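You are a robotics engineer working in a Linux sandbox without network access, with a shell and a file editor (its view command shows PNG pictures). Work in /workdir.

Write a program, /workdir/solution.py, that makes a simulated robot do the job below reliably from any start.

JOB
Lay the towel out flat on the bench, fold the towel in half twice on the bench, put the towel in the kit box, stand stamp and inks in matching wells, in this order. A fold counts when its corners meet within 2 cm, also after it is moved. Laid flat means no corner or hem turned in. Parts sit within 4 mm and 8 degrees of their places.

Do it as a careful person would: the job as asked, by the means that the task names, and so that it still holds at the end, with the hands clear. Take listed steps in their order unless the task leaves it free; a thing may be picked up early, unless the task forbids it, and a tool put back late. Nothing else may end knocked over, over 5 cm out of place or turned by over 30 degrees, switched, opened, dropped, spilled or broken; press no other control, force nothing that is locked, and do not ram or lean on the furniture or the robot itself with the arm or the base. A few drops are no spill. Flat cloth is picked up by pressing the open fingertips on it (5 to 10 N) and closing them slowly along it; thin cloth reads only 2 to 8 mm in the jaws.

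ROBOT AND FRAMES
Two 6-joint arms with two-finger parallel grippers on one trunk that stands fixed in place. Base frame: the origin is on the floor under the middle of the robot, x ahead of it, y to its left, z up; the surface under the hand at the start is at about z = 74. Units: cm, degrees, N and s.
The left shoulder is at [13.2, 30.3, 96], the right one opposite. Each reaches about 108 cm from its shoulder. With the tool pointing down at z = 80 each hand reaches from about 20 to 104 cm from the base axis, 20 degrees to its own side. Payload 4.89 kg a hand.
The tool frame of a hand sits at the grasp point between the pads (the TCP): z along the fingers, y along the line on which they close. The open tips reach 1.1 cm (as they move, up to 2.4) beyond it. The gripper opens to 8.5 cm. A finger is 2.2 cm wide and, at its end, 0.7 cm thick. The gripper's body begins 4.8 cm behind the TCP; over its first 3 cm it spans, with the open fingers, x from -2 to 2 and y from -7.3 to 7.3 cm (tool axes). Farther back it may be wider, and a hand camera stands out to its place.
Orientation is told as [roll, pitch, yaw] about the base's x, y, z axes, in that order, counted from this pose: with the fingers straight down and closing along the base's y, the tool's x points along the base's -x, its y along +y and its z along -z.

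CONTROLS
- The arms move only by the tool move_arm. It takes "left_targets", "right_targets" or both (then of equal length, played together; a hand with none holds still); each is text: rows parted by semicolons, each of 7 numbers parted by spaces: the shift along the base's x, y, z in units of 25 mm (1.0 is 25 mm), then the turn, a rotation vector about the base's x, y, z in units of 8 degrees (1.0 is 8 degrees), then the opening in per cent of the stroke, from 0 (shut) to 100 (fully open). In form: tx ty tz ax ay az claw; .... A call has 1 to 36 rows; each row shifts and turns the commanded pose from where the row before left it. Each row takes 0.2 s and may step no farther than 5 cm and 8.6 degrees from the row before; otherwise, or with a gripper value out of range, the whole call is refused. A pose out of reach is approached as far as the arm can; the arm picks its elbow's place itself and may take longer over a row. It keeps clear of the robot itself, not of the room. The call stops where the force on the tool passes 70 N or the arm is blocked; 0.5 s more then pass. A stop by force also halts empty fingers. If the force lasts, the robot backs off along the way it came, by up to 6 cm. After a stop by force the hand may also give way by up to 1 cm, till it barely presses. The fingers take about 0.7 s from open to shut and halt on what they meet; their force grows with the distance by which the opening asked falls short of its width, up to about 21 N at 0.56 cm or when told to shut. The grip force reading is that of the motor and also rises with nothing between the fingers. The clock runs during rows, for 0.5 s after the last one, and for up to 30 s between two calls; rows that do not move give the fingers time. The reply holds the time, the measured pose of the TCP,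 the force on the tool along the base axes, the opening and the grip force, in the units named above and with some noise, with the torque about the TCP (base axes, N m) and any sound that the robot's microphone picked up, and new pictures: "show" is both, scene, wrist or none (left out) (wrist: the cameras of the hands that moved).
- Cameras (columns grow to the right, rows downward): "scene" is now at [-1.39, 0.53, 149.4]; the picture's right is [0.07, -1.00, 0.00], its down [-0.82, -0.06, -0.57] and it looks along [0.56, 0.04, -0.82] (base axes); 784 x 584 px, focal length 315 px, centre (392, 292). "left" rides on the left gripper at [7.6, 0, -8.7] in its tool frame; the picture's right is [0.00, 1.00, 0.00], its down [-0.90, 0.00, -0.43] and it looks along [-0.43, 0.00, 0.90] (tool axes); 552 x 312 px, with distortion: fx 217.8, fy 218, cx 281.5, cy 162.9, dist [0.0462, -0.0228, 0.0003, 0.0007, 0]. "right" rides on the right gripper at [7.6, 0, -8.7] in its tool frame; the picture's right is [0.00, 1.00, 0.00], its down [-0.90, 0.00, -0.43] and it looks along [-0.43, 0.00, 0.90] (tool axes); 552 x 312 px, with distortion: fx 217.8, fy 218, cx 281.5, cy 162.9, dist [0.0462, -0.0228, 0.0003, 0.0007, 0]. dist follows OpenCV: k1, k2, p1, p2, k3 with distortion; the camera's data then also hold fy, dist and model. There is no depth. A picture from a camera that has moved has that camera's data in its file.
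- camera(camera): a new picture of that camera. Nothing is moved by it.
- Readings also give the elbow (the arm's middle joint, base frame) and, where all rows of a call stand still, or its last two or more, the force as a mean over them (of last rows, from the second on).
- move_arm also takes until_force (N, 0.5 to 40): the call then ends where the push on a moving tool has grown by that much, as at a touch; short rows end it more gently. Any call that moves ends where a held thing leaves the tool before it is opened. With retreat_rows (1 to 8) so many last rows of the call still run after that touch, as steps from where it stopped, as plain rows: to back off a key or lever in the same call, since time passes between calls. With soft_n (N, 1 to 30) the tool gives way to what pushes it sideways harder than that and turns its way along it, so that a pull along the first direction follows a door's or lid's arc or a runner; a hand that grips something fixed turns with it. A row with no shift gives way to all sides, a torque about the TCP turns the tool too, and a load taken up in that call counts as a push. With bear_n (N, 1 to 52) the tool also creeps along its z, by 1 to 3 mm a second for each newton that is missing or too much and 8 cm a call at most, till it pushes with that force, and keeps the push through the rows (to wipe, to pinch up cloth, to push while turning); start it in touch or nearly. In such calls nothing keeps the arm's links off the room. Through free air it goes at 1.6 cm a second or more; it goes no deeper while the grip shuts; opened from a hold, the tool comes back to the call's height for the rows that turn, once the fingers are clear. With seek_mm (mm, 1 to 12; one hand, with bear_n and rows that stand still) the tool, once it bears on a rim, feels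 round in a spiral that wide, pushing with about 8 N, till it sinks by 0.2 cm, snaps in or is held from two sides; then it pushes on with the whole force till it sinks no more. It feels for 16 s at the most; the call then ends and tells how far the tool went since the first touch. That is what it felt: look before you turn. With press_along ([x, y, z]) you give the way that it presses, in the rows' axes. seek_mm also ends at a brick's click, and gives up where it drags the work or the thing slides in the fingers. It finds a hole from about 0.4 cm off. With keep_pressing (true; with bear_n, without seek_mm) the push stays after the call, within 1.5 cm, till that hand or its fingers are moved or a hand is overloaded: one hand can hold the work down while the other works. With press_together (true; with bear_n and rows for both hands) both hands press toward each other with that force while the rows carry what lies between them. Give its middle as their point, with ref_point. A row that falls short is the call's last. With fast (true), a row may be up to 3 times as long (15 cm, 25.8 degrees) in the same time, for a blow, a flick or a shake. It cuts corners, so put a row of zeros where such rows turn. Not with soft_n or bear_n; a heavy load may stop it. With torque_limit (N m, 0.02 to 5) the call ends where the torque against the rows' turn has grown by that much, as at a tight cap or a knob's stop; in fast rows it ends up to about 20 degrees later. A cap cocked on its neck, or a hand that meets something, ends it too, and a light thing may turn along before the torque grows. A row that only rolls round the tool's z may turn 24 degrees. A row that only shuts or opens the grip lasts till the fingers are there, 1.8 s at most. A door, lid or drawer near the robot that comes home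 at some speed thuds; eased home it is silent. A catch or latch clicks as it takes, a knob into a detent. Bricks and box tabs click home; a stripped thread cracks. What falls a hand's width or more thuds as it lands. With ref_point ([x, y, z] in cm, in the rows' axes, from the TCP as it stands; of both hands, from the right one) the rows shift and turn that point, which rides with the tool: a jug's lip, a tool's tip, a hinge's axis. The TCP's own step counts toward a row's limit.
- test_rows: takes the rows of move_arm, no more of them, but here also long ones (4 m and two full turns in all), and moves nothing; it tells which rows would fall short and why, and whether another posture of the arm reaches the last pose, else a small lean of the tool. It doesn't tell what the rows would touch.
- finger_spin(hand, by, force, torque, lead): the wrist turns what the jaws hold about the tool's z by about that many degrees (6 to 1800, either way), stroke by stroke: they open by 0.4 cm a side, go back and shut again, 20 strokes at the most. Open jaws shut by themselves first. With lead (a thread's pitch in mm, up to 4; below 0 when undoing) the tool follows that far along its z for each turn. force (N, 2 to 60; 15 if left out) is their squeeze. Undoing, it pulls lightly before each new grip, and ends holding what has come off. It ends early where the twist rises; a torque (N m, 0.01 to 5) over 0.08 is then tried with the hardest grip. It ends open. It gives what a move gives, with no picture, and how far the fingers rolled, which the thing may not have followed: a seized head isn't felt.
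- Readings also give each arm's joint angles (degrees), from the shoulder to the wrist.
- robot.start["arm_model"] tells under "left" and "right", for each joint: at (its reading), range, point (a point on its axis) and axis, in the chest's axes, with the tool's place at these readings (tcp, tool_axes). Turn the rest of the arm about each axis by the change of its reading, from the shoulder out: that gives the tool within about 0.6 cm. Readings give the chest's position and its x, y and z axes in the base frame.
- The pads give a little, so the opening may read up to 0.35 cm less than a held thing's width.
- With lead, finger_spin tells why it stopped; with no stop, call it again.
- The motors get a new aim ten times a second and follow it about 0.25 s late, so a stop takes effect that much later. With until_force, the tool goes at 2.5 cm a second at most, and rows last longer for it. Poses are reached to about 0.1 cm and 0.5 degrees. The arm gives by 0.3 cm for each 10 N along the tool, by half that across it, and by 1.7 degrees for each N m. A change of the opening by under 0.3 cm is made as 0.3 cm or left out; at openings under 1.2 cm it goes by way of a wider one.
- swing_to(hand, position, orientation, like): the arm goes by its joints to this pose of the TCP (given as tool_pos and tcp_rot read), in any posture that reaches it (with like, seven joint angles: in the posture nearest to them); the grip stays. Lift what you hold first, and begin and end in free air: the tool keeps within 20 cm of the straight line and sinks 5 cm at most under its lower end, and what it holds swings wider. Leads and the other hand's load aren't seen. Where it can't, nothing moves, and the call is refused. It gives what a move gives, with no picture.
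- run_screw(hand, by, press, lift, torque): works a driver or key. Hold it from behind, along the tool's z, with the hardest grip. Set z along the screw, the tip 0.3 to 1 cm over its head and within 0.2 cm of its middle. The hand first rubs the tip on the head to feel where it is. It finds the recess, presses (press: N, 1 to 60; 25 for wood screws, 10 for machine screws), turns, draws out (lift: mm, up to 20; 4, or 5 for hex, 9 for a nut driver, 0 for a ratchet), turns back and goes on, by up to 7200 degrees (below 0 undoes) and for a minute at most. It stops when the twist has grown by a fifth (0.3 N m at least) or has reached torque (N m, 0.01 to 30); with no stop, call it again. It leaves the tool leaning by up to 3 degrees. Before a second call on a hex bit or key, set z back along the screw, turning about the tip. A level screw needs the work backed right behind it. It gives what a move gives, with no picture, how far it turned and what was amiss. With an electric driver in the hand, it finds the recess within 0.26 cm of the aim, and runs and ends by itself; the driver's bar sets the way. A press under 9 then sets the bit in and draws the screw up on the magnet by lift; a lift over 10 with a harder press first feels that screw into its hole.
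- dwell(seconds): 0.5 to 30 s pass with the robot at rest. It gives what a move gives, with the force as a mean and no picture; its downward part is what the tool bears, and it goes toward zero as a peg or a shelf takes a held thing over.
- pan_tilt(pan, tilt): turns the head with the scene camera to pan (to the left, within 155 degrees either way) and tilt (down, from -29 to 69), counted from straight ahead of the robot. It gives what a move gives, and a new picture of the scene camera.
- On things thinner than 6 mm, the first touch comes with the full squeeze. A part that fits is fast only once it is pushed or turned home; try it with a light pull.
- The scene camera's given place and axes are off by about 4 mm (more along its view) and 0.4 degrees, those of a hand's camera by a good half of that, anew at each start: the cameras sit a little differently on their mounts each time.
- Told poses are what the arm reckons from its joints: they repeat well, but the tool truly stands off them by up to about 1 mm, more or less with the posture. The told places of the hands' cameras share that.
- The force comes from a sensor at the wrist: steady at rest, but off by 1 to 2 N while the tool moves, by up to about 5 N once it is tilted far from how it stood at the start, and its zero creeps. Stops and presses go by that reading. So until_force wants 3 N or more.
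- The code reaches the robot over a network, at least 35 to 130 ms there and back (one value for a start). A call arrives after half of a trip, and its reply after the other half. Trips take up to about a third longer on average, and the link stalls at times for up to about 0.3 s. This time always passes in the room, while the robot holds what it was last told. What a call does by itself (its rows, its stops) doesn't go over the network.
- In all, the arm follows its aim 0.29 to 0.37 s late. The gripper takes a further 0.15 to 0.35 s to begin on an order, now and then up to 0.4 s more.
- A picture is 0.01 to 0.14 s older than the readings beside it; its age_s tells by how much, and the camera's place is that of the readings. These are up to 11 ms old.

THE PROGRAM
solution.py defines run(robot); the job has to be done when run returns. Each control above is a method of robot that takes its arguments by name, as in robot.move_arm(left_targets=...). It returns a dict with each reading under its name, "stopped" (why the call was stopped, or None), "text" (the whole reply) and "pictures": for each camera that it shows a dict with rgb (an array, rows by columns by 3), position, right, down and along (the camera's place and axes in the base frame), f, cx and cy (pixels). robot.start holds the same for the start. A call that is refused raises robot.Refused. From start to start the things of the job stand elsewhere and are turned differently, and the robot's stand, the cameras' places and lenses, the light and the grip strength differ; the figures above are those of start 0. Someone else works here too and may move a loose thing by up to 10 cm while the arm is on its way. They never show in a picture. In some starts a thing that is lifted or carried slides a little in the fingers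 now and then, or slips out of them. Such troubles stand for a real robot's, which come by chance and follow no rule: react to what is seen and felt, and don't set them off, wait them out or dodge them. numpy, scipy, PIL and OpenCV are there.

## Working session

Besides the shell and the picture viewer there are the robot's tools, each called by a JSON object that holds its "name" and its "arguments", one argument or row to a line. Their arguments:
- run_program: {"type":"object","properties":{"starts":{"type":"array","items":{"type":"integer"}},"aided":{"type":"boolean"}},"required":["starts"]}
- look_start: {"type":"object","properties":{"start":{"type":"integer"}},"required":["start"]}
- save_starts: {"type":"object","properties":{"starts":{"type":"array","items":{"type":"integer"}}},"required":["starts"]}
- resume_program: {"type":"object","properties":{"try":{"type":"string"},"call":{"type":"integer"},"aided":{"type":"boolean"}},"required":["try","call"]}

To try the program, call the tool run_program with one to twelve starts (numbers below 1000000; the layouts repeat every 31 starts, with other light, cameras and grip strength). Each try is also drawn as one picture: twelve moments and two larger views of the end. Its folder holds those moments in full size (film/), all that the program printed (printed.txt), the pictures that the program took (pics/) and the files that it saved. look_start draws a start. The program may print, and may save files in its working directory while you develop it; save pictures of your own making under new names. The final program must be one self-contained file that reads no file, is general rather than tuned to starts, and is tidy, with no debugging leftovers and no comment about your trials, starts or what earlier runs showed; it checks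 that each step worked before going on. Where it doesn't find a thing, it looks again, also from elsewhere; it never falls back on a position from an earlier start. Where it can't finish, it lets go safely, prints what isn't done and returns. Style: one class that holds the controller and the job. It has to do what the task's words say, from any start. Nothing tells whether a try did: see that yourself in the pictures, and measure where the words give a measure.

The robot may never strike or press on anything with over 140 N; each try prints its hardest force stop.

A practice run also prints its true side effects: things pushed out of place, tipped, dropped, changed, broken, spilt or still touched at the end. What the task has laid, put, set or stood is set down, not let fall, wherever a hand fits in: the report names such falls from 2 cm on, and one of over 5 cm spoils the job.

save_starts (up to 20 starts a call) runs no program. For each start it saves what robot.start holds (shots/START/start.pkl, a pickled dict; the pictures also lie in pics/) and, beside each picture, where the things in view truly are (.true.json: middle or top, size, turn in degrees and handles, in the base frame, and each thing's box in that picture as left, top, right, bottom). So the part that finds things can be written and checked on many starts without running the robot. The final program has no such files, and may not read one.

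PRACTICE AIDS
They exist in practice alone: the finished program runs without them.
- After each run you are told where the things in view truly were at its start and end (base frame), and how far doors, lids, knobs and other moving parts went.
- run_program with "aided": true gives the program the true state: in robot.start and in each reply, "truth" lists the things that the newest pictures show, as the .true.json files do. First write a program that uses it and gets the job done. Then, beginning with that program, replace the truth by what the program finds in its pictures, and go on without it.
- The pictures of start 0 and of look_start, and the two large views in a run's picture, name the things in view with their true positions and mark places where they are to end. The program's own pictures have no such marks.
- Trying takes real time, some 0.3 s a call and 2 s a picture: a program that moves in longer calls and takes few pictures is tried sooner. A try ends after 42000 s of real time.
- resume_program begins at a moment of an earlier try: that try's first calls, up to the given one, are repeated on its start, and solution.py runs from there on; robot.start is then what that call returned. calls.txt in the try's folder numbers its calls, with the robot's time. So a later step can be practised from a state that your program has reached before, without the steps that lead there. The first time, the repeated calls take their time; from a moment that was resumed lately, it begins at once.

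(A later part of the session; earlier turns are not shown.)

```bash
cd /workdir && sed -n '/def pinch_ruck/,/def release_ridge/p' src_bak_139/60_fold.py; grep -n "RUCK\|WIDE_OP" src_bak_139/00_head.py; cat dev/q.py | cut -c1-220; ls runs | grep -E "^13[5-9]"; grep -hE "^>> (OPS|K f2|W|LIFT|trial)" runs/13[678]_*/log.txt | cut -c1-170 | head -30
```

```text
    def pinch_ruck(self, poses, way):
        """Gather both layers of a halved towel into a tall loop, and shut the jaws on its foot.

        Jaws that shut on the very crest would wedge the inner layer back.  One hand holds the
        crest up at the folded side, where the layers are joined, while the other one gathers.
        """
        holder, gatherer = ({hand: poses[hand]}
                            for hand in sorted(HANDS, key=lambda hand: poses[hand][:2] @ self.leftward(way)))
        self.gather(holder, 4.2, 0.0)
        self.to_height(holder, 4.0)
        self.gather(gatherer, WIDE_OPENING, 3.5)
        self.to_height(gatherer, 3.2)
        self.gather(gatherer, 7.0, 2.0)
        self.stroke(dict.fromkeys(gatherer, 0 * way), 0.0, 4, (2, 5, 3))
        self.set_jaws(holder, 3.2)
        self.to_height(holder, 0.4)
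        self.set_jaws(holder, 0.0)

    def to_height(self, poses, height):
        """Raise or lower hands that touch the cloth; the robot stops whenever that leaves them."""
        paths = {hand: [self.shifted(pose, z=BENCH_Z + height)] for hand, pose in poses.items()}
        if not any(self.move(paths, step=1.0) for _ in range(3)):
            raise RuntimeError("a hand is caught in the towel")

    def release_ridge(self, opening):
51:RIDGE_OPENING, WIDE_OPENING, RIDGE_FORCE = 4.6, 8.2, 10
_log=log
def log(*a):
    _log(*a)
    if str(a[0])[:4] in('>> K','>> V'): print(' '.join(map(str,a))[5:])
SENSE=1; INSET=2.2; BITE=2.3
@resumed
def run(j):
    j.limit=5000; j.picture('scene'); k=C_(j); j.inner=k[:,2]<k[::-1,2]; CREASE_BITES[2]=BITE
    ends=(k[[0,1],:2]+k[[3,2],:2])/2; way=j.unit(ends[1]-ends[0]); edge=ends.mean(0)
    if (edge-np.array(j.truth['towel']['centre'][:2]))@j.leftward(way)<0: way=-way
    hem=j.leftward(way); hd=j.heading(way)
    shape=j.silhouette([*map(j.picture,HANDS),j.picture('scene')],edge-8.6*hem,35,.1); c=j.crease_of(shape,hd,2); way=j.toward(c.heading); hem=j.leftward(way)
    o=shape.outline-c.middle; near=o[abs(o@way)<2]@hem; e=np.median(near[near>0]); print('edge',e,np.median(near[near<0]),c.width,(edge-c.middle)@hem,(edge-c.middle)@way)
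    edge=c.middle+e*hem; A=c.middle+(np.median(near[near<0])+GRIP_INSET)*hem; B=edge-INSET*hem; c.middle=(A+B)/2; c.span=j.gap(A,B); c.sense=SENSE
    p=j.plan_lift(c); P={h:g.pose for h,g in p.holds[0].items()}; a,b=sorted(HANDS,key=lambda h:P[h][:2]@hem); _pick(j,p,None)
    j.travel({h:j.aside(h,P[h]) for h in HANDS},opening=4.6)
    def K(): K_(j,'pin')
    def pic(): j.picture(b); j.picture(a)
    def over(h): j.go({h:[j.shifted(P[h],z=81)]})
    def ga(h,op=4.6,to=0.): j.gather({h:P[h]},op,to); K()
    def up(h,z): j.to_height({h:P[h]},z)
    def side(bite,th=.16):
        op=bite+.8; mid=edge+(.8-op/2)*hem
        q=min((j.unwound(b,j.at(mid,74,P[b][3]+t,-j.roll_over(th,op)*hem)) for t in(90,-90)),key=lambda q:max(abs(j.posture(b,H[b].pose+[0,0,0,j.wrap(q[3]-P[b][3]),0,0]).twist) for H in p.holds))
        for H in p.holds: H[b].pose=j.unwound(b,H[b].pose+[0,0,0,j.wrap(q[3]-P[b][3]),0,0])
        P[b]=p.holds[0][b].pose
        j.go({b:[j.shifted(q,z=85),j.shifted(q,z=76.5)]},opening=op); j.settle({b:q}); j.stroke({b:hem},0.,10,(4,9,3),th); K(); up(b,1)
    def drag(at,by,op=4.6,lift=.05):
        q=j.at(edge-at*hem,74,P[b][3],P[b][4:]); j.go({b:[j.shifted(q,z=81),j.shifted(q,z=76)]},opening=op); j.settle({b:q}); z=j.pose(b)[2]+lift
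        j.move({b:[j.shifted(q,z=z),j.shifted(q,-by*hem,z)]},step=.7); print('F',j.state[b+'_force'],z); j.to_height({b:j.shifted(q,-by*hem)},3); j.go({b:[j.shifted(P[b],z=79)]}); pic(); K()
    def fly(): pic(); j.fly(p); pic(); j.release_ridge(5.); j.checked(j.find_towel(36),PAD_LONG,9)
    def rim(s,q):
        j.go({b:[j.shifted(q,z=79)]},opening=8.5); sh=j.silhouette([j.picture(b)],edge+s*way-hem,8,.05); o=sh.outline[~sh.cut]-edge-s*way; o=o[(abs(o@way)<2.5)&(abs(o@hem)<3)]; return np.median(o@hem)
    def trial(s,inset,lean,op,pre=None,f=10):
        q=j.at(edge+s*way-inset*hem,74,P[b][3],-lean*hem); r=rim(s,q); q=j.shifted(q,r*hem)
        if pre: pre(q); r=rim(s,q); q=j.at(edge+s*way+(r-inset)*hem,74,P[b][3],-lean*hem)
        j.go({b:[j.shifted(q,z=76)]},opening=op); j.settle({b:q}); j.stroke({b:0*way},0.,f,(4,9,3)); w=j.width(b); z=j.pose(b)[2]; j.to_height({b:q},4.5); j.picture(b)
        print('T',s,inset,lean,op,'rim %.2f'%r,'w',w,j.width(b),'z %.2f'%z,j.n)
        j.to_height({b:q},.3); j.stroke({b:0*way},op+1,6,(2,5,1)); j.to_height({b:q},3)
    def un(h,op): j.picture(h); j.stroke({h:0*way},op,8,(2,6,1)); up(h,2.5); j.picture(h); K()
    around('carry',None,lambda j,*a:j.picture('scene'))
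    exec(OPS,dict(globals(),**locals()))
135_start187
136_start187
137_start187
138_start187
139_start187
>> K f2.start 5 len  0.4 -0.1  0.1 -0.2 out  0.2  0.0 -0.0  0.1 at 23.6 16.1 z  0.2  0.0  0.0  0.4 | 47.8/47.8 | top 0.8 w 8.47 8.51
>> K f2.pin 13 len  0.4  0.0 -0.0 -0.3 out  0.1  0.0 -0.0  0.1 at 23.2 16.1 z  0.2  0.0  0.0  0.3 | 46.9/46.9 | top 1.1 w 4.6 4.64
>> K f2.pin 16 len  0.4  0.1 -0.1 -0.5 out  0.3 -0.1  0.1  0.3 at 21.9 17.1 z  0.2  0.0  0.0  0.3 | 44.1/44.1 | top 2.3 w 0.65 4.64
>> K f2.pin 20 len  0.3 -0.0  0.0 -0.3 out  0.5  0.2 -0.2 -0.0 at 21.6 15.5 z  0.2  0.0  0.0  0.3 | 43.5/43.5 | top 2.7 w 0.44 0.36
>> K f2.hang 24 len -0.1  0.0  0.0 -1.1 out  0.0  0.0 -0.0  0.9 at 22.4 15.2 | 2.9/3.1 | top 25.1 w 0.36 0.36
>> K f2.see 33 len  0.0 -0.1  0.1 -0.4 out  0.4  0.1 -0.0  0.6 at 21.7 15.6 z  0.0  0.1  0.3  0.5 | 0.8/0.8 | top 1.2 w 8.51 5.04
>> K f2.start 5 len  0.4 -0.1  0.1 -0.2 out  0.2  0.0 -0.0  0.1 at 23.6 16.1 z  0.2  0.0  0.0  0.4 | 47.8/47.8 | top 0.8 w 8.47 8.51
>> K f2.pin 10 len  0.2 -0.1  0.1 -0.3 out  0.5  0.1 -0.1  0.1 at 22.0 17.7 z  0.2  0.0  0.0  0.3 | 44.4/44.4 | top 1.9 w 0.32 4.64
>> K f2.pin 16 len  0.1 -0.2  0.2 -0.1 out  0.8  0.5 -0.5 -0.3 at 22.0 15.3 z  0.2  0.0  0.0  0.4 | 44.4/44.4 | top 2.3 w 0.32 0.15
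>> K f2.hang 20 len -0.6 -0.1  0.1 -1.1 out  2.9 -0.4  0.4  2.8 at 23.1 13.2 | 14.7/14.7 | top 25.2 w 0.29 0.15
>> K f2.see 31 len -5.4 -0.4  0.4 -5.5 out -5.0  0.0  0.0 -5.3 at 26.7 23.0 z  0.0  1.9  1.9  0.2 | 24.5/24.5 | top 3.2 w 8.51 4.96
>> K f2.start 5 len  0.4 -0.1  0.1 -0.2 out  0.2  0.0 -0.0  0.1 at 23.6 16.1 z  0.2  0.0  0.0  0.4 | 47.8/47.8 | top 0.8 w 8.47 8.51
```

```bash
cd /workdir; ls; wc -l src/*; cat src/00_head.py
```

```text
__pycache__
dev
pics
runs
shots
solution.py
src
src_bak_104
src_bak_125
src_bak_133
src_bak_139
src_bak_140
start0
tmp
   152 src/00_head.py
   301 src/10_arm.py
   165 src/20_see.py
   223 src/30_survey.py
   193 src/40_towel_see.py
   447 src/50_towel_hold.py
   129 src/55_smooth.py
   339 src/60_fold.py
   193 src/70_parts.py
  2142 total
"""Lay a towel flat, fold it twice, put it in the kit box, then seat the stamp and the inks.

Units are cm, degrees and N, in the base frame.  A hand's pose is six numbers: the point where
its shut fingertips meet, its yaw, and its lean (a level vector toward which the fingers point,
as long as the angle by which they leave the vertical).
"""
from itertools import combinations, permutations, product
from types import SimpleNamespace

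import cv2
import numpy as np
from scipy import ndimage
from scipy.spatial.transform import Rotation

HANDS = ("left", "right")
SIDE = {"left": 1.0, "right": -1.0}
OTHER = {"left": "right", "right": "left"}
NEAR, FAR = -1, 1               # the towel's two long sides, and the ways toward them

BENCH_Z = 74.0
STROKE = 8.5                    # widest opening of the jaws
TIP = 2.4                       # from the TCP to the shut fingertips
CAMERA_MOUNT = (-7.6, 0.0, 8.7 + TIP)   # a hand's camera, from its fingertips
FINGERTIP_HALVES = (0.9, 0.5)   # of the end face of the shut fingers
WRIST_RANGE = 168.0
MAX_LEAN = 42.0                 # at the bench; with more, the forearm comes down on things
TRUNK_FRONT = 26.0              # a wrist stays ahead of this
NEAREST_HOLD = 32.0             # a crease is carried no nearer to an arm's base
ARM_GAP = 2.5                   # least room between the two arms
ROOM = (15.0, 135.0, -105.0, 115.0)     # x and y bounds of the bench map
WOOD = np.array([1.17, 1.0, 0.815])     # the bench's colour in a balanced picture
WOOD_WARMTH = 0.35

TOWEL_LONG, TOWEL_SHORT = 47.3, 34.4
TOWEL_AREA = TOWEL_LONG * TOWEL_SHORT
TOWEL_DIAGONAL = float(np.hypot(TOWEL_LONG, TOWEL_SHORT))
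PAD_LONG, PAD_SHORT = TOWEL_LONG / 2, TOWEL_SHORT / 2      # the towel, folded twice
FIRM = 0.135                    # jaws narrower than this hold cloth by its very edge
DOUBLED = 0.225                 # jaws wider than this hold more than one layer
FOURFOLD = 0.285                # jaws wider than this hold four layers
WEDGED = 0.62                   # jaws wider than this have cloth standing across them
OUTLINE_STEP = 0.2
PATCH = np.array(list(product(np.linspace(-0.5, 0.5, 9), repeat=2)))    # points all over a unit square
BITES = (2.6, 3.0, 3.8, 4.8)    # how much of a corner a pinch takes in, try after try
TRAIL_WIDTHS = (7, 10, 13, 14, 14, 12, 10, 8, 6)    # room beside a trailed towel, tail to head
FLING = ((-24, 0), (-16, 0), (-8, 0), (0, 0), (0, -2), (-7, -9), (-14, -17), (-17, -20))    # ahead, up
HOVER = 0.12                    # of a smoothing finger above the cloth
GRIP_INSET = 2.2                # of a pinch from the end of a crease
HEM_INSET, HEM_LEAN = 1.0, 21   # of the fingers that have to catch the lower of two hems
RIDGE_OPENING, WIDE_OPENING, RIDGE_FORCE = 4.6, 8.2, 10
CREASE_BITES = {1: 2.3, 2: 2.2, 4: 6.3}     # how much of a crease is in the jaws, by the towel's layers
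PAD_THICKNESS = 0.4
ROUGH_TOLERANCE, STRIP_TOLERANCE, PAD_TOLERANCE = 3.0, 2.0, 2.0
DABS = np.arange(-6.6, 6.7, 2.2)            # along each half of the first fold
DAB_INSET = 1.3                 # of a dab from the edge of a fold
TAUTNESS = 0.014                # by this share a carried crease is stretched
BAY_REACH = 13.1                # from the middle of the bay to where the last crease comes to lie
BRINK_ROOM = 28.0               # cloth can hang before a bench that is this far from the robot
# How a lifted crease comes down.  Each stage gives the way still to go and the height, both as
# a share of the hanging length and some cm, and then the tilt of the hands.
OVER_BRINK = ((1, 7, 1, 2, 0), (1, 6, 0.45, 0, 0), (0.6, 3, 0.37, 0, 20), (0.25, 3, 0, 2.5, 30), (0, 0, 0, 1.3, 30))
OVER_WALL = ((1, 7, 1, 1.5, 0), (1, 0, 1, -0.5, 0), (0.2, 0, 0.36, 0, 0), (0, -0.8, 0, 1.3, 0), (0, 0, 0, 1.3, 30))
WITH_SWING = ((1, 15, 1, 2, 0), (1, -3, 1, -6, 15), (0, 0, 0, 1.2, 30))
SWING = ((0.39, 0), (0, 0), (0.5, 0.125), (1, 1))      # shares ahead and down

WELL_PITCH, STAMP_PITCH = 5.4, 5.8
WELL_Z = BENCH_Z + 2.3          # top of the insert that holds the wells
RING_RADIUS = 2.47
CAP_RADIUS = 1.8
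POT_HEIGHT = 4.9
STAMP_SIDE, BLOCK_HEIGHT, STAMP_HEIGHT = 3.8, 2.7, 6.3
KNOB_RADIUS = 1.28
TRAY_Z = BENCH_Z + 0.5          # floor of the tray, and of the box
BOX_HALF, BOX_DEPTH = 14.5, 3.1
BAY_HALVES = np.array([13.8, 10.5])     # of the box's compartment for the towel
INKS = ("red", "yellow", "green", "blue")
PART_HEIGHT = {"stamp": STAMP_HEIGHT, **dict.fromkeys(INKS, POT_HEIGHT)}
GRIP_HEIGHT = {"stamp": BLOCK_HEIGHT, **dict.fromkeys(INKS, 2.4)}    # fingertips above a part's foot


class KitJob:
    """Controls the two arms and carries out the job."""

    def __init__(self, robot):
        self.robot = robot
        self.state = dict(robot.start)
        self.opening = {hand: self.state[hand + "_grip_width"] for hand in HANDS}
        self.arms = {hand: self.measure_arm(robot.start["arm_model"][hand]) for hand in HANDS}
        self.mount_error = {"left": np.zeros(3), "right": np.zeros(3), "scene": np.zeros(3)}
        self.wood_seen = {camera: [] for camera in self.mount_error}
        self.bench = None
        self.box = None
        self.box_home = None
        self.parts = {}
        self.done = []
        self.site = None
        self.towel_near = None
        self.misses = []
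        self.laid = []

    # ------------------------------------------------------------------ small geometry

    @staticmethod
    def changed(record, **fields):
        return SimpleNamespace(**{**vars(record), **fields})

    @staticmethod
    def unit(vector):
        vector = np.asarray(vector, float)
        return vector / np.maximum(np.linalg.norm(vector, axis=-1, keepdims=True), 1e-9)

    @staticmethod
    def heading(vector):
        return float(np.degrees(np.arctan2(vector[1], vector[0])))

    @staticmethod
    def toward(degrees):
        return np.array([np.cos(np.radians(degrees)), np.sin(np.radians(degrees))])

    @staticmethod
    def leftward(vector):
        return np.array([-vector[1], vector[0]])

    @staticmethod
    def wrap(degrees, period=360.0):
        return (degrees + period / 2) % period - period / 2

    @staticmethod
    def gap(a, b):
        return float(np.linalg.norm(np.asarray(a)[:2] - np.asarray(b)[:2]))

    @staticmethod
    def at(point, z, yaw, lean=(0.0, 0.0)):
        return np.array([point[0], point[1], z, yaw, lean[0], lean[1]], float)

    @staticmethod
    def shifted(pose, by=(0.0, 0.0), z=None):
        pose = np.array(pose, float)
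        pose[:2] += by
        if z is not None:
            pose[2] = z
        return pose

    @staticmethod
    def raised(pose, by):
        return pose + [0, 0, by, 0, 0, 0]

    def arc(self, first, last, profile):
        """Poses between two others, each given by its share of the way and its height."""
        return [self.shifted(first + share * (last - first), z=BENCH_Z + height)
                for share, height in profile]
```

```bash
cd /workdir; cat src/60_fold.py
```

```text
    # ------------------------------------------------------------------ folding and boxing
    # Both hands pinch up the ends of a crease and lift it, so that the two halves hang side by
    # side.  Drawn along as they come down, the hems trail out evenly and lie on each other.

    def checked(self, shape, long, tolerance):
        """The outline of the folded towel, which has to be a clean rectangle of this length."""
        if min(max(self.misfit(shape, *size)) for size in permutations((long, PAD_SHORT))) > tolerance:
            raise RuntimeError("the towel's corners don't meet")
        return shape

    def crease_of(self, shape, heading, layers):
        """The line to lift an outline by, across the side that runs most nearly along a heading."""
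        corners = self.box_round(shape).corners
        sides = np.roll(corners, -1, axis=0) - corners
        sides = (sides - np.roll(sides, 2, axis=0)) / 2
        heading += self.wrap(self.heading(max(sides, key=np.linalg.norm)) - heading, 90)
        length, width = ((sides @ self.toward(heading + turn)).max() for turn in (0, 90))
        return self.crease_at(corners.mean(axis=0), heading, length, width, layers)

    def crease_at(self, centre, heading, length, width, layers):
        """The line to lift a towel by: its middle line, or its last crease once it has four layers.

        Of the depth that the towel will have behind that line, a drop hangs from the fingertips.
        """
        ahead, depth = (length / 2 - CREASE_BITES[4], length) if layers == 4 else (0.0, length / 2)
        return SimpleNamespace(middle=centre + ahead * self.toward(heading), heading=heading,
                               layers=layers, sense=int(layers == 4), width=width, depth=depth, sidestep=0.0, hem=1,
                               span=width - 2 * GRIP_INSET, drop=depth - CREASE_BITES[layers])

    def crease_after(self, plan):
        """The next line to lift the towel by, once it is halved as planned."""
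        crease, turn = plan.crease, 90 * (plan.crease.layers == 1)
        return self.crease_at(self.middle_on(crease, plan.berth), plan.berth.heading + turn,
                              crease.width, crease.depth, 2 * crease.layers)

    def middle_on(self, crease, berth):
        return berth.end + (crease.depth / 2 - crease.drop) * self.toward(berth.heading)

    def fold_lengthwise(self, shape):
        """Fold the flat towel into a long strip.  Gives the crease for the second fold."""
        missing = self.box_round(shape).missing
        plan = self.lift_and_lay(self.crease_of(shape, self.site.angle, 1), self.pinch_ridge)
        self.find_box()
        self.mark_obstacles()
        shape = self.checked(self.find_towel(), TOWEL_LONG, ROUGH_TOLERANCE)
        crease = self.crease_of(shape, self.crease_after(plan).heading, 2)
        self.press_strip(crease)
        shape = self.checked(self.scan_strip(shape, crease), TOWEL_LONG, STRIP_TOLERANCE)
        # The fuller of the two upper corners is the one to go underneath: it is less apt to turn in.
        return self.changed(self.second_crease(shape, crease.heading), sense=np.sign(missing @ [1, -1, 1, -1]))

    def second_crease(self, shape, heading):
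        """The strip's middle line, out to the very hems: only there do fingertips reach the lower layer."""
        crease = self.crease_of(shape, heading, 2)
        way, out = self.toward(crease.heading), self.toward(crease.heading + 90)
        along, across = ((shape.outline - crease.middle) @ np.column_stack([way, out])).T
        more = np.median(across[(abs(along) < 3) & (across > 0)]) - HEM_INSET - crease.span / 2
        return self.changed(crease, middle=crease.middle + more / 2 * out, span=crease.span + more,
                            sidestep=more / 2)

    def scan_strip(self, shape, crease):
        """The strip's outline, seen anew from straight above both of its ends."""
        way = self.toward(crease.heading % 180)
        self.travel({hand: self.overhead(hand, crease.middle + SIDE[hand] * PAD_LONG * way,
                                         self.heading(-SIDE[hand] * way)) for hand in HANDS}, opening=STROKE)
        return self.silhouette([*map(self.picture, HANDS), *shape.pictures], shape.centre, 35, 0.1) or shape

    def press_strip(self, crease):
        """Dab along the strip's folded side, so that it stays sharp."""
        way = self.toward(crease.heading % 180)
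        middle = crease.middle + (crease.width / 2 - DAB_INSET) * self.toward(crease.heading - 90)
        for along in DABS:
            self.dab({hand: middle + (along + SIDE[hand] * 11.6) * way for hand in HANDS}, way, 0.08)
        self.lift(HANDS, 5)

    def dab(self, spots, way, height):
        """Press the cloth down to a height with the open fingertips, round a spot for each hand."""
        stands = self.cheapest({hand: list(self.dabbing_stands(hand, spot, way, height))
                                for hand, spot in spots.items()}, WIDE_OPENING)
        if stands is None:
            return
        if any(abs(stand.pose - self.pose(hand)).max() > 7.5 for hand, stand in stands.items()):
            self.travel({hand: self.raised(stand.pose, 2.6) for hand, stand in stands.items()}, opening=WIDE_OPENING)
        self.play({hand: [self.shifted(self.pose(hand), z=stand.pose[2] + 2.6),
                          *(self.raised(stand.pose, by) for by in (2.6, 0.6, 0, 0))]
                   for hand, stand in stands.items()}, [1, 2, 1, 1, 2])

    def dabbing_stands(self, hand, point, way, height):
        """The poses in which both open fingertips bear on the cloth round a point."""
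        for pose in self.stances(hand, point, way, 0.0, WIDE_OPENING):
            sloping, _, upright = abs(self.turn_of(pose).as_matrix()[2])
            pose[2] += FINGERTIP_HALVES[0] * sloping - self.shortening(WIDE_OPENING) * upright + height
            yield SimpleNamespace(pose=pose, cost=np.hypot(*pose[4:6]) + abs(pose - self.pose(hand))[3:].sum() / 2)

    def fold_across(self, crease):
        """Fold the strip in half.  Gives the crease to carry it by."""
        plan = self.lift_and_lay(crease, self.pinch_ridge)
        shape = self.checked(self.find_towel(36), PAD_LONG, PAD_TOLERANCE)
        # The loose corners splay out as they hang, so their side gets more room in the box.
        return self.changed(self.crease_of(shape, plan.berth.heading, 4), hem=plan.sense, sidestep=-1.2 * plan.sense)

    def box_towel(self, crease):
        """Lift the folded towel by its last crease into the bay, and see that it lies inside."""
        self.find_box()
        self.lift_and_lay(crease, self.pinch_crease)
        self.find_box()
        shape = self.checked(self.find_towel(36), PAD_LONG, PAD_TOLERANCE)
        if self.depth_in_bay(shape.outline).min() < -1.0:
            raise RuntimeError("the towel hangs over the wall of the box")

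    def lift_and_lay(self, crease, grasp):
        """Take the towel by a crease and lay it on the handiest berth.  Gives the plan followed."""
        plan = self.plan_lift(crease)
        self.pick_up(plan, grasp)
        self.fly(plan)
        self.release_ridge(1.8 if crease.layers == 1 else 5.0)
        return plan

    def berths_for(self, crease):
        """Places to lay a crease, the handiest first."""
        if crease.layers == 4:
            return self.berths_in_bay()
        berths = [*self.berths_at_brink(crease), *self.berths_by_box(crease), *self.berths_on_bench(crease)]
        return sorted(berths, key=lambda berth: berth.trouble)[:15]

    def berths_in_bay(self):
        """The ways into the bay: over a wall, or else straight down."""
        return [SimpleNamespace(end=self.box.bay + (BAY_REACH - CREASE_BITES[4]) * way, heading=self.heading(way),
                                floor=TRAY_Z, profile=OVER_WALL[skip:], trouble=6.0 * skip + self.drift(way))
                for skip in (0, 1) for way in (-self.box.along, self.box.along)]

    def drift(self, way):
        """What speaks against drawing cloth over the box's wall this way: the box follows a little."""
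        return max((self.box.centre - self.box_home) @ way, 0) ** 2

    def berths_at_brink(self, crease):
        """Berths onto which the towel is drawn over the near edge of the bench."""
        out, brink = self.bench.edges[2]
        if -brink < BRINK_ROOM:
            return []
        ends = (brink - crease.drop - 3.0) * out + np.outer(np.arange(-60, 60), self.leftward(out))
        return self.rated(crease, ends, self.heading(-out), OVER_BRINK, crease.drop - 1)

    def berths_by_box(self, crease):
        """Berths onto which the strip is drawn out of the bay, over a wall."""
        for way, half in zip((self.box.along, self.box.across), BAY_HALVES * (crease.layers == 2)):
            if half:
                ends = self.box.bay + np.outer([half + crease.drop + 4.0], way)
                yield from self.rated(crease, ends, self.heading(way), OVER_WALL, crease.drop - 2, 1 + self.drift(way))

    def berths_on_bench(self, crease):
        """Berths with no edge before them, where the lowest layer is apt to end a little short."""
        ends = self.bench.grid.points[::3, ::3, :2].reshape(-1, 2)
        ends = ends[(np.linalg.norm(ends - crease.middle, axis=1) < 45) & (self.elbow_room(ends) > 0)]
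        for turn in range(-180, 180, 15):
            trouble = 3.0 * crease.layers + (self.wrap(turn, 180) / (90 * crease.layers)) ** 2
            yield from self.rated(crease, ends, crease.heading + turn, WITH_SWING, crease.drop + 12, trouble)

    def rated(self, crease, ends, heading, profile, run, trouble=0.0):
        """The berths at the best of these ends, by their room over a run and their reach."""
        way, along = self.toward(heading), self.toward(heading + 90)
        bite, (right, side_wall) = crease.depth - crease.drop, self.bench.edges[3]
        patch = (PATCH * [run + bite, crease.width] + [(bite - run) / 2, 0]) @ [way, along]
        again = self.middle_on(crease, SimpleNamespace(end=ends, heading=heading))
        margins = [self.elbow_room(ends[:, None] + patch).min(axis=1) - 2.5]
        for hand, arm in self.arms.items():
            own = ends + SIDE[hand] * along[1] * crease.span / 2 * along - arm.base[:2]
            spans = np.linalg.norm([own, own - (crease.drop + profile[0][1]) * way], axis=2)
            margins += [*0.6 * (100 - spans), *0.6 * (spans - NEAREST_HOLD),
                        0.5 * (92 - np.linalg.norm(again - arm.base[:2], axis=1)),
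                        side_wall - (own + arm.base[:2]) @ right - 20]
        trouble += (np.exp(-0.6 * np.array(margins)).sum(axis=0)
                    + np.linalg.norm(ends - run * way - crease.middle, axis=1) / 300)
        for _ in range(3 if crease.layers == 1 else 1):
            best = trouble.argmin()
            if margins[0][best] > -2:
                yield SimpleNamespace(end=ends[best], heading=heading, floor=BENCH_Z, profile=profile,
                                      trouble=trouble[best])
            trouble[np.linalg.norm(ends - ends[best], axis=1) < 4] = np.inf

    @staticmethod
    def strain(hold):
        return sum(grip.cost for grip in hold.values())

    def holds_on(self, crease):
        """The ways for both hands to stand on the ends of a crease, the most upright first."""
        line, holds = np.array([*crease.middle, BENCH_Z + 1.0, crease.heading, 0.0]), []
        for side in (1, -1):
            ways = [[list(self.posed(hand, self.first_leanings(crease, side * SIDE[hand], turn), line))
                     for turn in (-90, 90)] for hand in HANDS]
            holds += [self.cheapest(dict(zip(HANDS, options)), RIDGE_OPENING) for options in product(*ways)]
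        return sorted(filter(None, holds), key=self.strain)

    @staticmethod
    def first_leanings(crease, end, turn):
        """The ways to pinch one end of a crease, with the fingers leaning along it.

        At the strip's hems they had best lean outward, so that their edges bear on both rims.
        """
        wish, slack = (-HEM_LEAN, 14) if crease.layers == 2 and end == crease.hem else (0, 20)
        return [SimpleNamespace(offset=end * crease.span / 2, turn=turn, lean=lean, pinched=lean, tilt=0,
                                cost=((lean - wish) / slack) ** 2, pose=None) for lean in range(-35, 36, 7)]

    def next_leanings(self, grip, wish):
        """The ways to go on from a grip: leaning nearly as it pinched, and tilted nearly as wished."""
        for bend, tilt in product((0, -9, 9, -18, 18), grip.tilt + np.arange(-30, 31, 10)):
            cost = (bend / 12) ** 2 + ((tilt - wish) / (45 - abs(wish) / 2)) ** 2 + ((tilt - grip.tilt) / 70) ** 2
            yield self.changed(grip, lean=grip.pinched + bend, tilt=tilt, cost=cost)

    def posed(self, hand, grips, line):
        """Those of these grips on a line (x, y, z, heading) that the arm can take, with their poses."""
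        way = self.toward(line[3])
        along = self.leftward(way)
        for grip in grips:
            upright = self.at(line[:2] + grip.offset * along, line[2], line[3] + grip.turn, grip.lean * along)
            tilting = self.turn_of(self.at(line, 0.0, 0.0, -grip.tilt * way))
            pose = self.unwound(hand, self.pose_of(upright[:3], tilting * self.turn_of(upright)))
            if self.manageable(hand, pose, grip.pose):
                yield self.changed(grip, pose=pose)

    def flight(self, crease, berth, turn):
        """The lines by which a crease rises, turns by this much on its way, and lands on a berth."""
        way, heading = self.toward(berth.heading), crease.heading + turn
        sense = np.sign(way @ self.toward(heading))
        end = berth.end + crease.sidestep * self.toward(heading + 90)
        landing = [[*end - (back * crease.drop + more_back) * way,
                    berth.floor + up * crease.drop + more_up, heading, sense * tilt]
                   for back, more_back, up, more_up, tilt in berth.profile]
        count = int(max(abs(turn) / 22, self.gap(crease.middle, landing[0]) / 14)) + 1
        lines = np.linspace([*crease.middle, 0.0, crease.heading, 0.0], landing[0], 4 * count + 1)
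        under = lines[:, :2] + np.multiply.outer(np.linspace(-0.5, 0.5, 7) * crease.span, self.toward(lines[:, 3] + 90).T)
        lines[:, 2] = ndimage.maximum_filter1d(self.ground(under, 3.5).max(axis=0), 7) + crease.drop + 2
        return np.vstack([lines[::4], landing])

    def plan_lift(self, crease):
        plan = self.easiest_lift(crease, 60.0, crease.layers < 4)
        if plan is None:
            raise RuntimeError("the two hands can't carry the towel from where it lies")
        return plan

    def easiest_lift(self, crease, budget, look_ahead):
        """The way to lift and lay a crease that is easiest, counting the lift to follow; or None."""
        best, firsts = None, self.holds_on(crease)
        for berth in self.berths_for(crease):
            for plan in self.flights(crease, berth, firsts, budget):
                if look_ahead and plan.cost < budget:
                    sequel = self.easiest_lift(self.crease_after(plan), min(budget - plan.cost, 25.0), False)
                    plan.cost += sequel.cost + self.narrowness(sequel.crease) if sequel else 25.0
                if plan.cost < budget:
                    best, budget = plan, 0.9 * plan.cost - 0.3
        return best

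    def narrowness(self, crease):
        """What speaks against a crease's place: a little off it, the hands might find no hold."""
        return sum(3.0 for way in self.toward(np.arange(0, 360, 90)).T
                   if not self.holds_on(self.changed(crease, middle=crease.middle + 2.5 * way)))

    def flights(self, crease, berth, firsts, budget):
        """The series of holds that take a crease to a berth.

        Their sense is 1 if the half that lies ahead of the crease comes to lie underneath, else -1.
        """
        turns = {sense: self.wrap(berth.heading - crease.heading + 90 * (1 - sense)) for sense in (1, -1)}
        for (sense, turn), first in product(turns.items(), firsts):
            holds, lines = [first], self.flight(crease, berth, turn)
            cost = berth.trouble + 2 * self.strain(first) + (turn / 120) ** 2 + 4.0 * (sense == -crease.sense)
            cost += 2.0 * (lines[:, 2].max() > TRAY_Z + STAMP_HEIGHT + crease.drop)
            while cost < budget and len(holds) <= len(lines) and abs(turn) < 150:
                line = lines[len(holds) - 1]
                holds.append(self.cheapest({hand: list(self.posed(hand, self.next_leanings(grip, line[4]), line))
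                                            for hand, grip in holds[-1].items()}, 1.0))
                cost += self.strain(holds[-1]) / 3 if holds[-1] else np.inf
            if cost < budget and len(holds) > len(lines):
                yield SimpleNamespace(cost=cost, holds=holds, crease=crease, berth=berth, sense=sense)

    def pick_up(self, plan, grasp):
        """Bring the hands over a crease and grasp it; the hand at the hems is named last."""
        grips = sorted(plan.holds[0].items(), key=lambda item: item[1].offset * plan.crease.hem)
        stands = {hand: grip.pose for hand, grip in grips}
        self.travel({hand: self.aside(hand, stand) for hand, stand in stands.items()}, opening=RIDGE_OPENING)
        self.go({hand: [self.shifted(stand, z=BENCH_Z + 7)] for hand, stand in stands.items()})
        grasp(stands, plan.crease)

    def fly(self, plan):
        """Lift the crease that the hands have pinched, and lay it on its berth."""
        height = max(BENCH_Z + 6, *(self.pose(hand)[2] + 1 for hand in HANDS))
        self.go({hand: [self.shifted(grip.pose, z=height)] for hand, grip in plan.holds[0].items()}, step=1.0)
        if min(map(self.width, HANDS)) < FIRM:
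            raise RuntimeError("a hand has not got hold of the towel")
        paths = {hand: np.array([hold[hand].pose for hold in plan.holds]) for hand in HANDS}
        stretch = TAUTNESS / 2 * (paths["left"] - paths["right"]) * [1, 1, 0, 0, 0, 0]
        paths = {hand: path + SIDE[hand] * stretch for hand, path in paths.items()}
        count = len(plan.berth.profile)
        self.carry({hand: path[1:-count] for hand, path in paths.items()}, step=2.0, ease=6)
        self.towel_near = self.middle_on(plan.crease, plan.berth)
        land = self.swing_down if plan.berth.profile is WITH_SWING else self.draw_down
        land({hand: path[-count:] for hand, path in paths.items()})

    def swing_down(self, paths):
        """Swing the hems back as they come down: landing upright, the lowest would turn under."""
        swings = {hand: [high + (low - high) * [ahead, ahead, down, ahead, ahead, ahead] for ahead, down in SWING]
                  for hand, (high, low, *_) in paths.items()}
        self.carry({hand: [paths[hand][0], swing[0]] for hand, swing in swings.items()}, step=1.6, ease=5)
        self.play({hand: self.pose(hand) + swing[1:] - swing[0] for hand, swing in swings.items()},
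                  [1] * (len(SWING) - 1), fast=True)
        self.draw_down({hand: path[2:] for hand, path in paths.items()})

    def draw_down(self, paths):
        self.carry(paths, step=1.6, ease=3)

    def aside(self, hand, pose):
        """A pose above this one, and well away from the other hand."""
        return self.at(pose[:2] + 12 * self.unit(self.parked(hand)[:2] - self.parked(OTHER[hand])[:2]),
                       BENCH_Z + 13, pose[3], pose[4:6] / 2)

    def pinch_ridge(self, poses, crease):
        """Press the open fingertips on the cloth and push it up between them."""
        self.go({hand: [self.shifted(pose, z=BENCH_Z + 2.5)] for hand, pose in poses.items()},
                opening=2 * CREASE_BITES[crease.layers])
        self.settle(poses)
        self.stroke(dict.fromkeys(poses, np.zeros(2)), 0.0, RIDGE_FORCE, (4, 9, 3))

    def pinch_crease(self, poses, crease):
        """Pin all four layers down with one finger, and sweep the crease up to it with the other."""
        way, opening = self.toward(crease.heading), CREASE_BITES[4] + 1.0
        roll = self.roll_over(PAD_THICKNESS, opening)
        poses = {hand: pose + [*opening / 2 * way, 0, 0, *-roll * way] for hand, pose in poses.items()}
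        self.go({hand: [self.shifted(pose, z=BENCH_Z + 3)] for hand, pose in poses.items()}, opening=opening)
        self.settle(poses)
        for hand in poses:
            self.stroke({hand: way}, 0.0, RIDGE_FORCE, (4, 9, 3), PAD_THICKNESS)

    def release_ridge(self, opening):
        """Open both hands, draw them back along the fingers, and part them."""
        self.set_jaws(HANDS, 1.8)
        poses = {hand: self.pose(hand) for hand in HANDS}
        self.move({hand: [pose - [*7.0 * self.fingers_of(pose), 0, 0, 0], self.aside(hand, pose)]
                   for hand, pose in poses.items()}, step=2.0, opening=opening)
```

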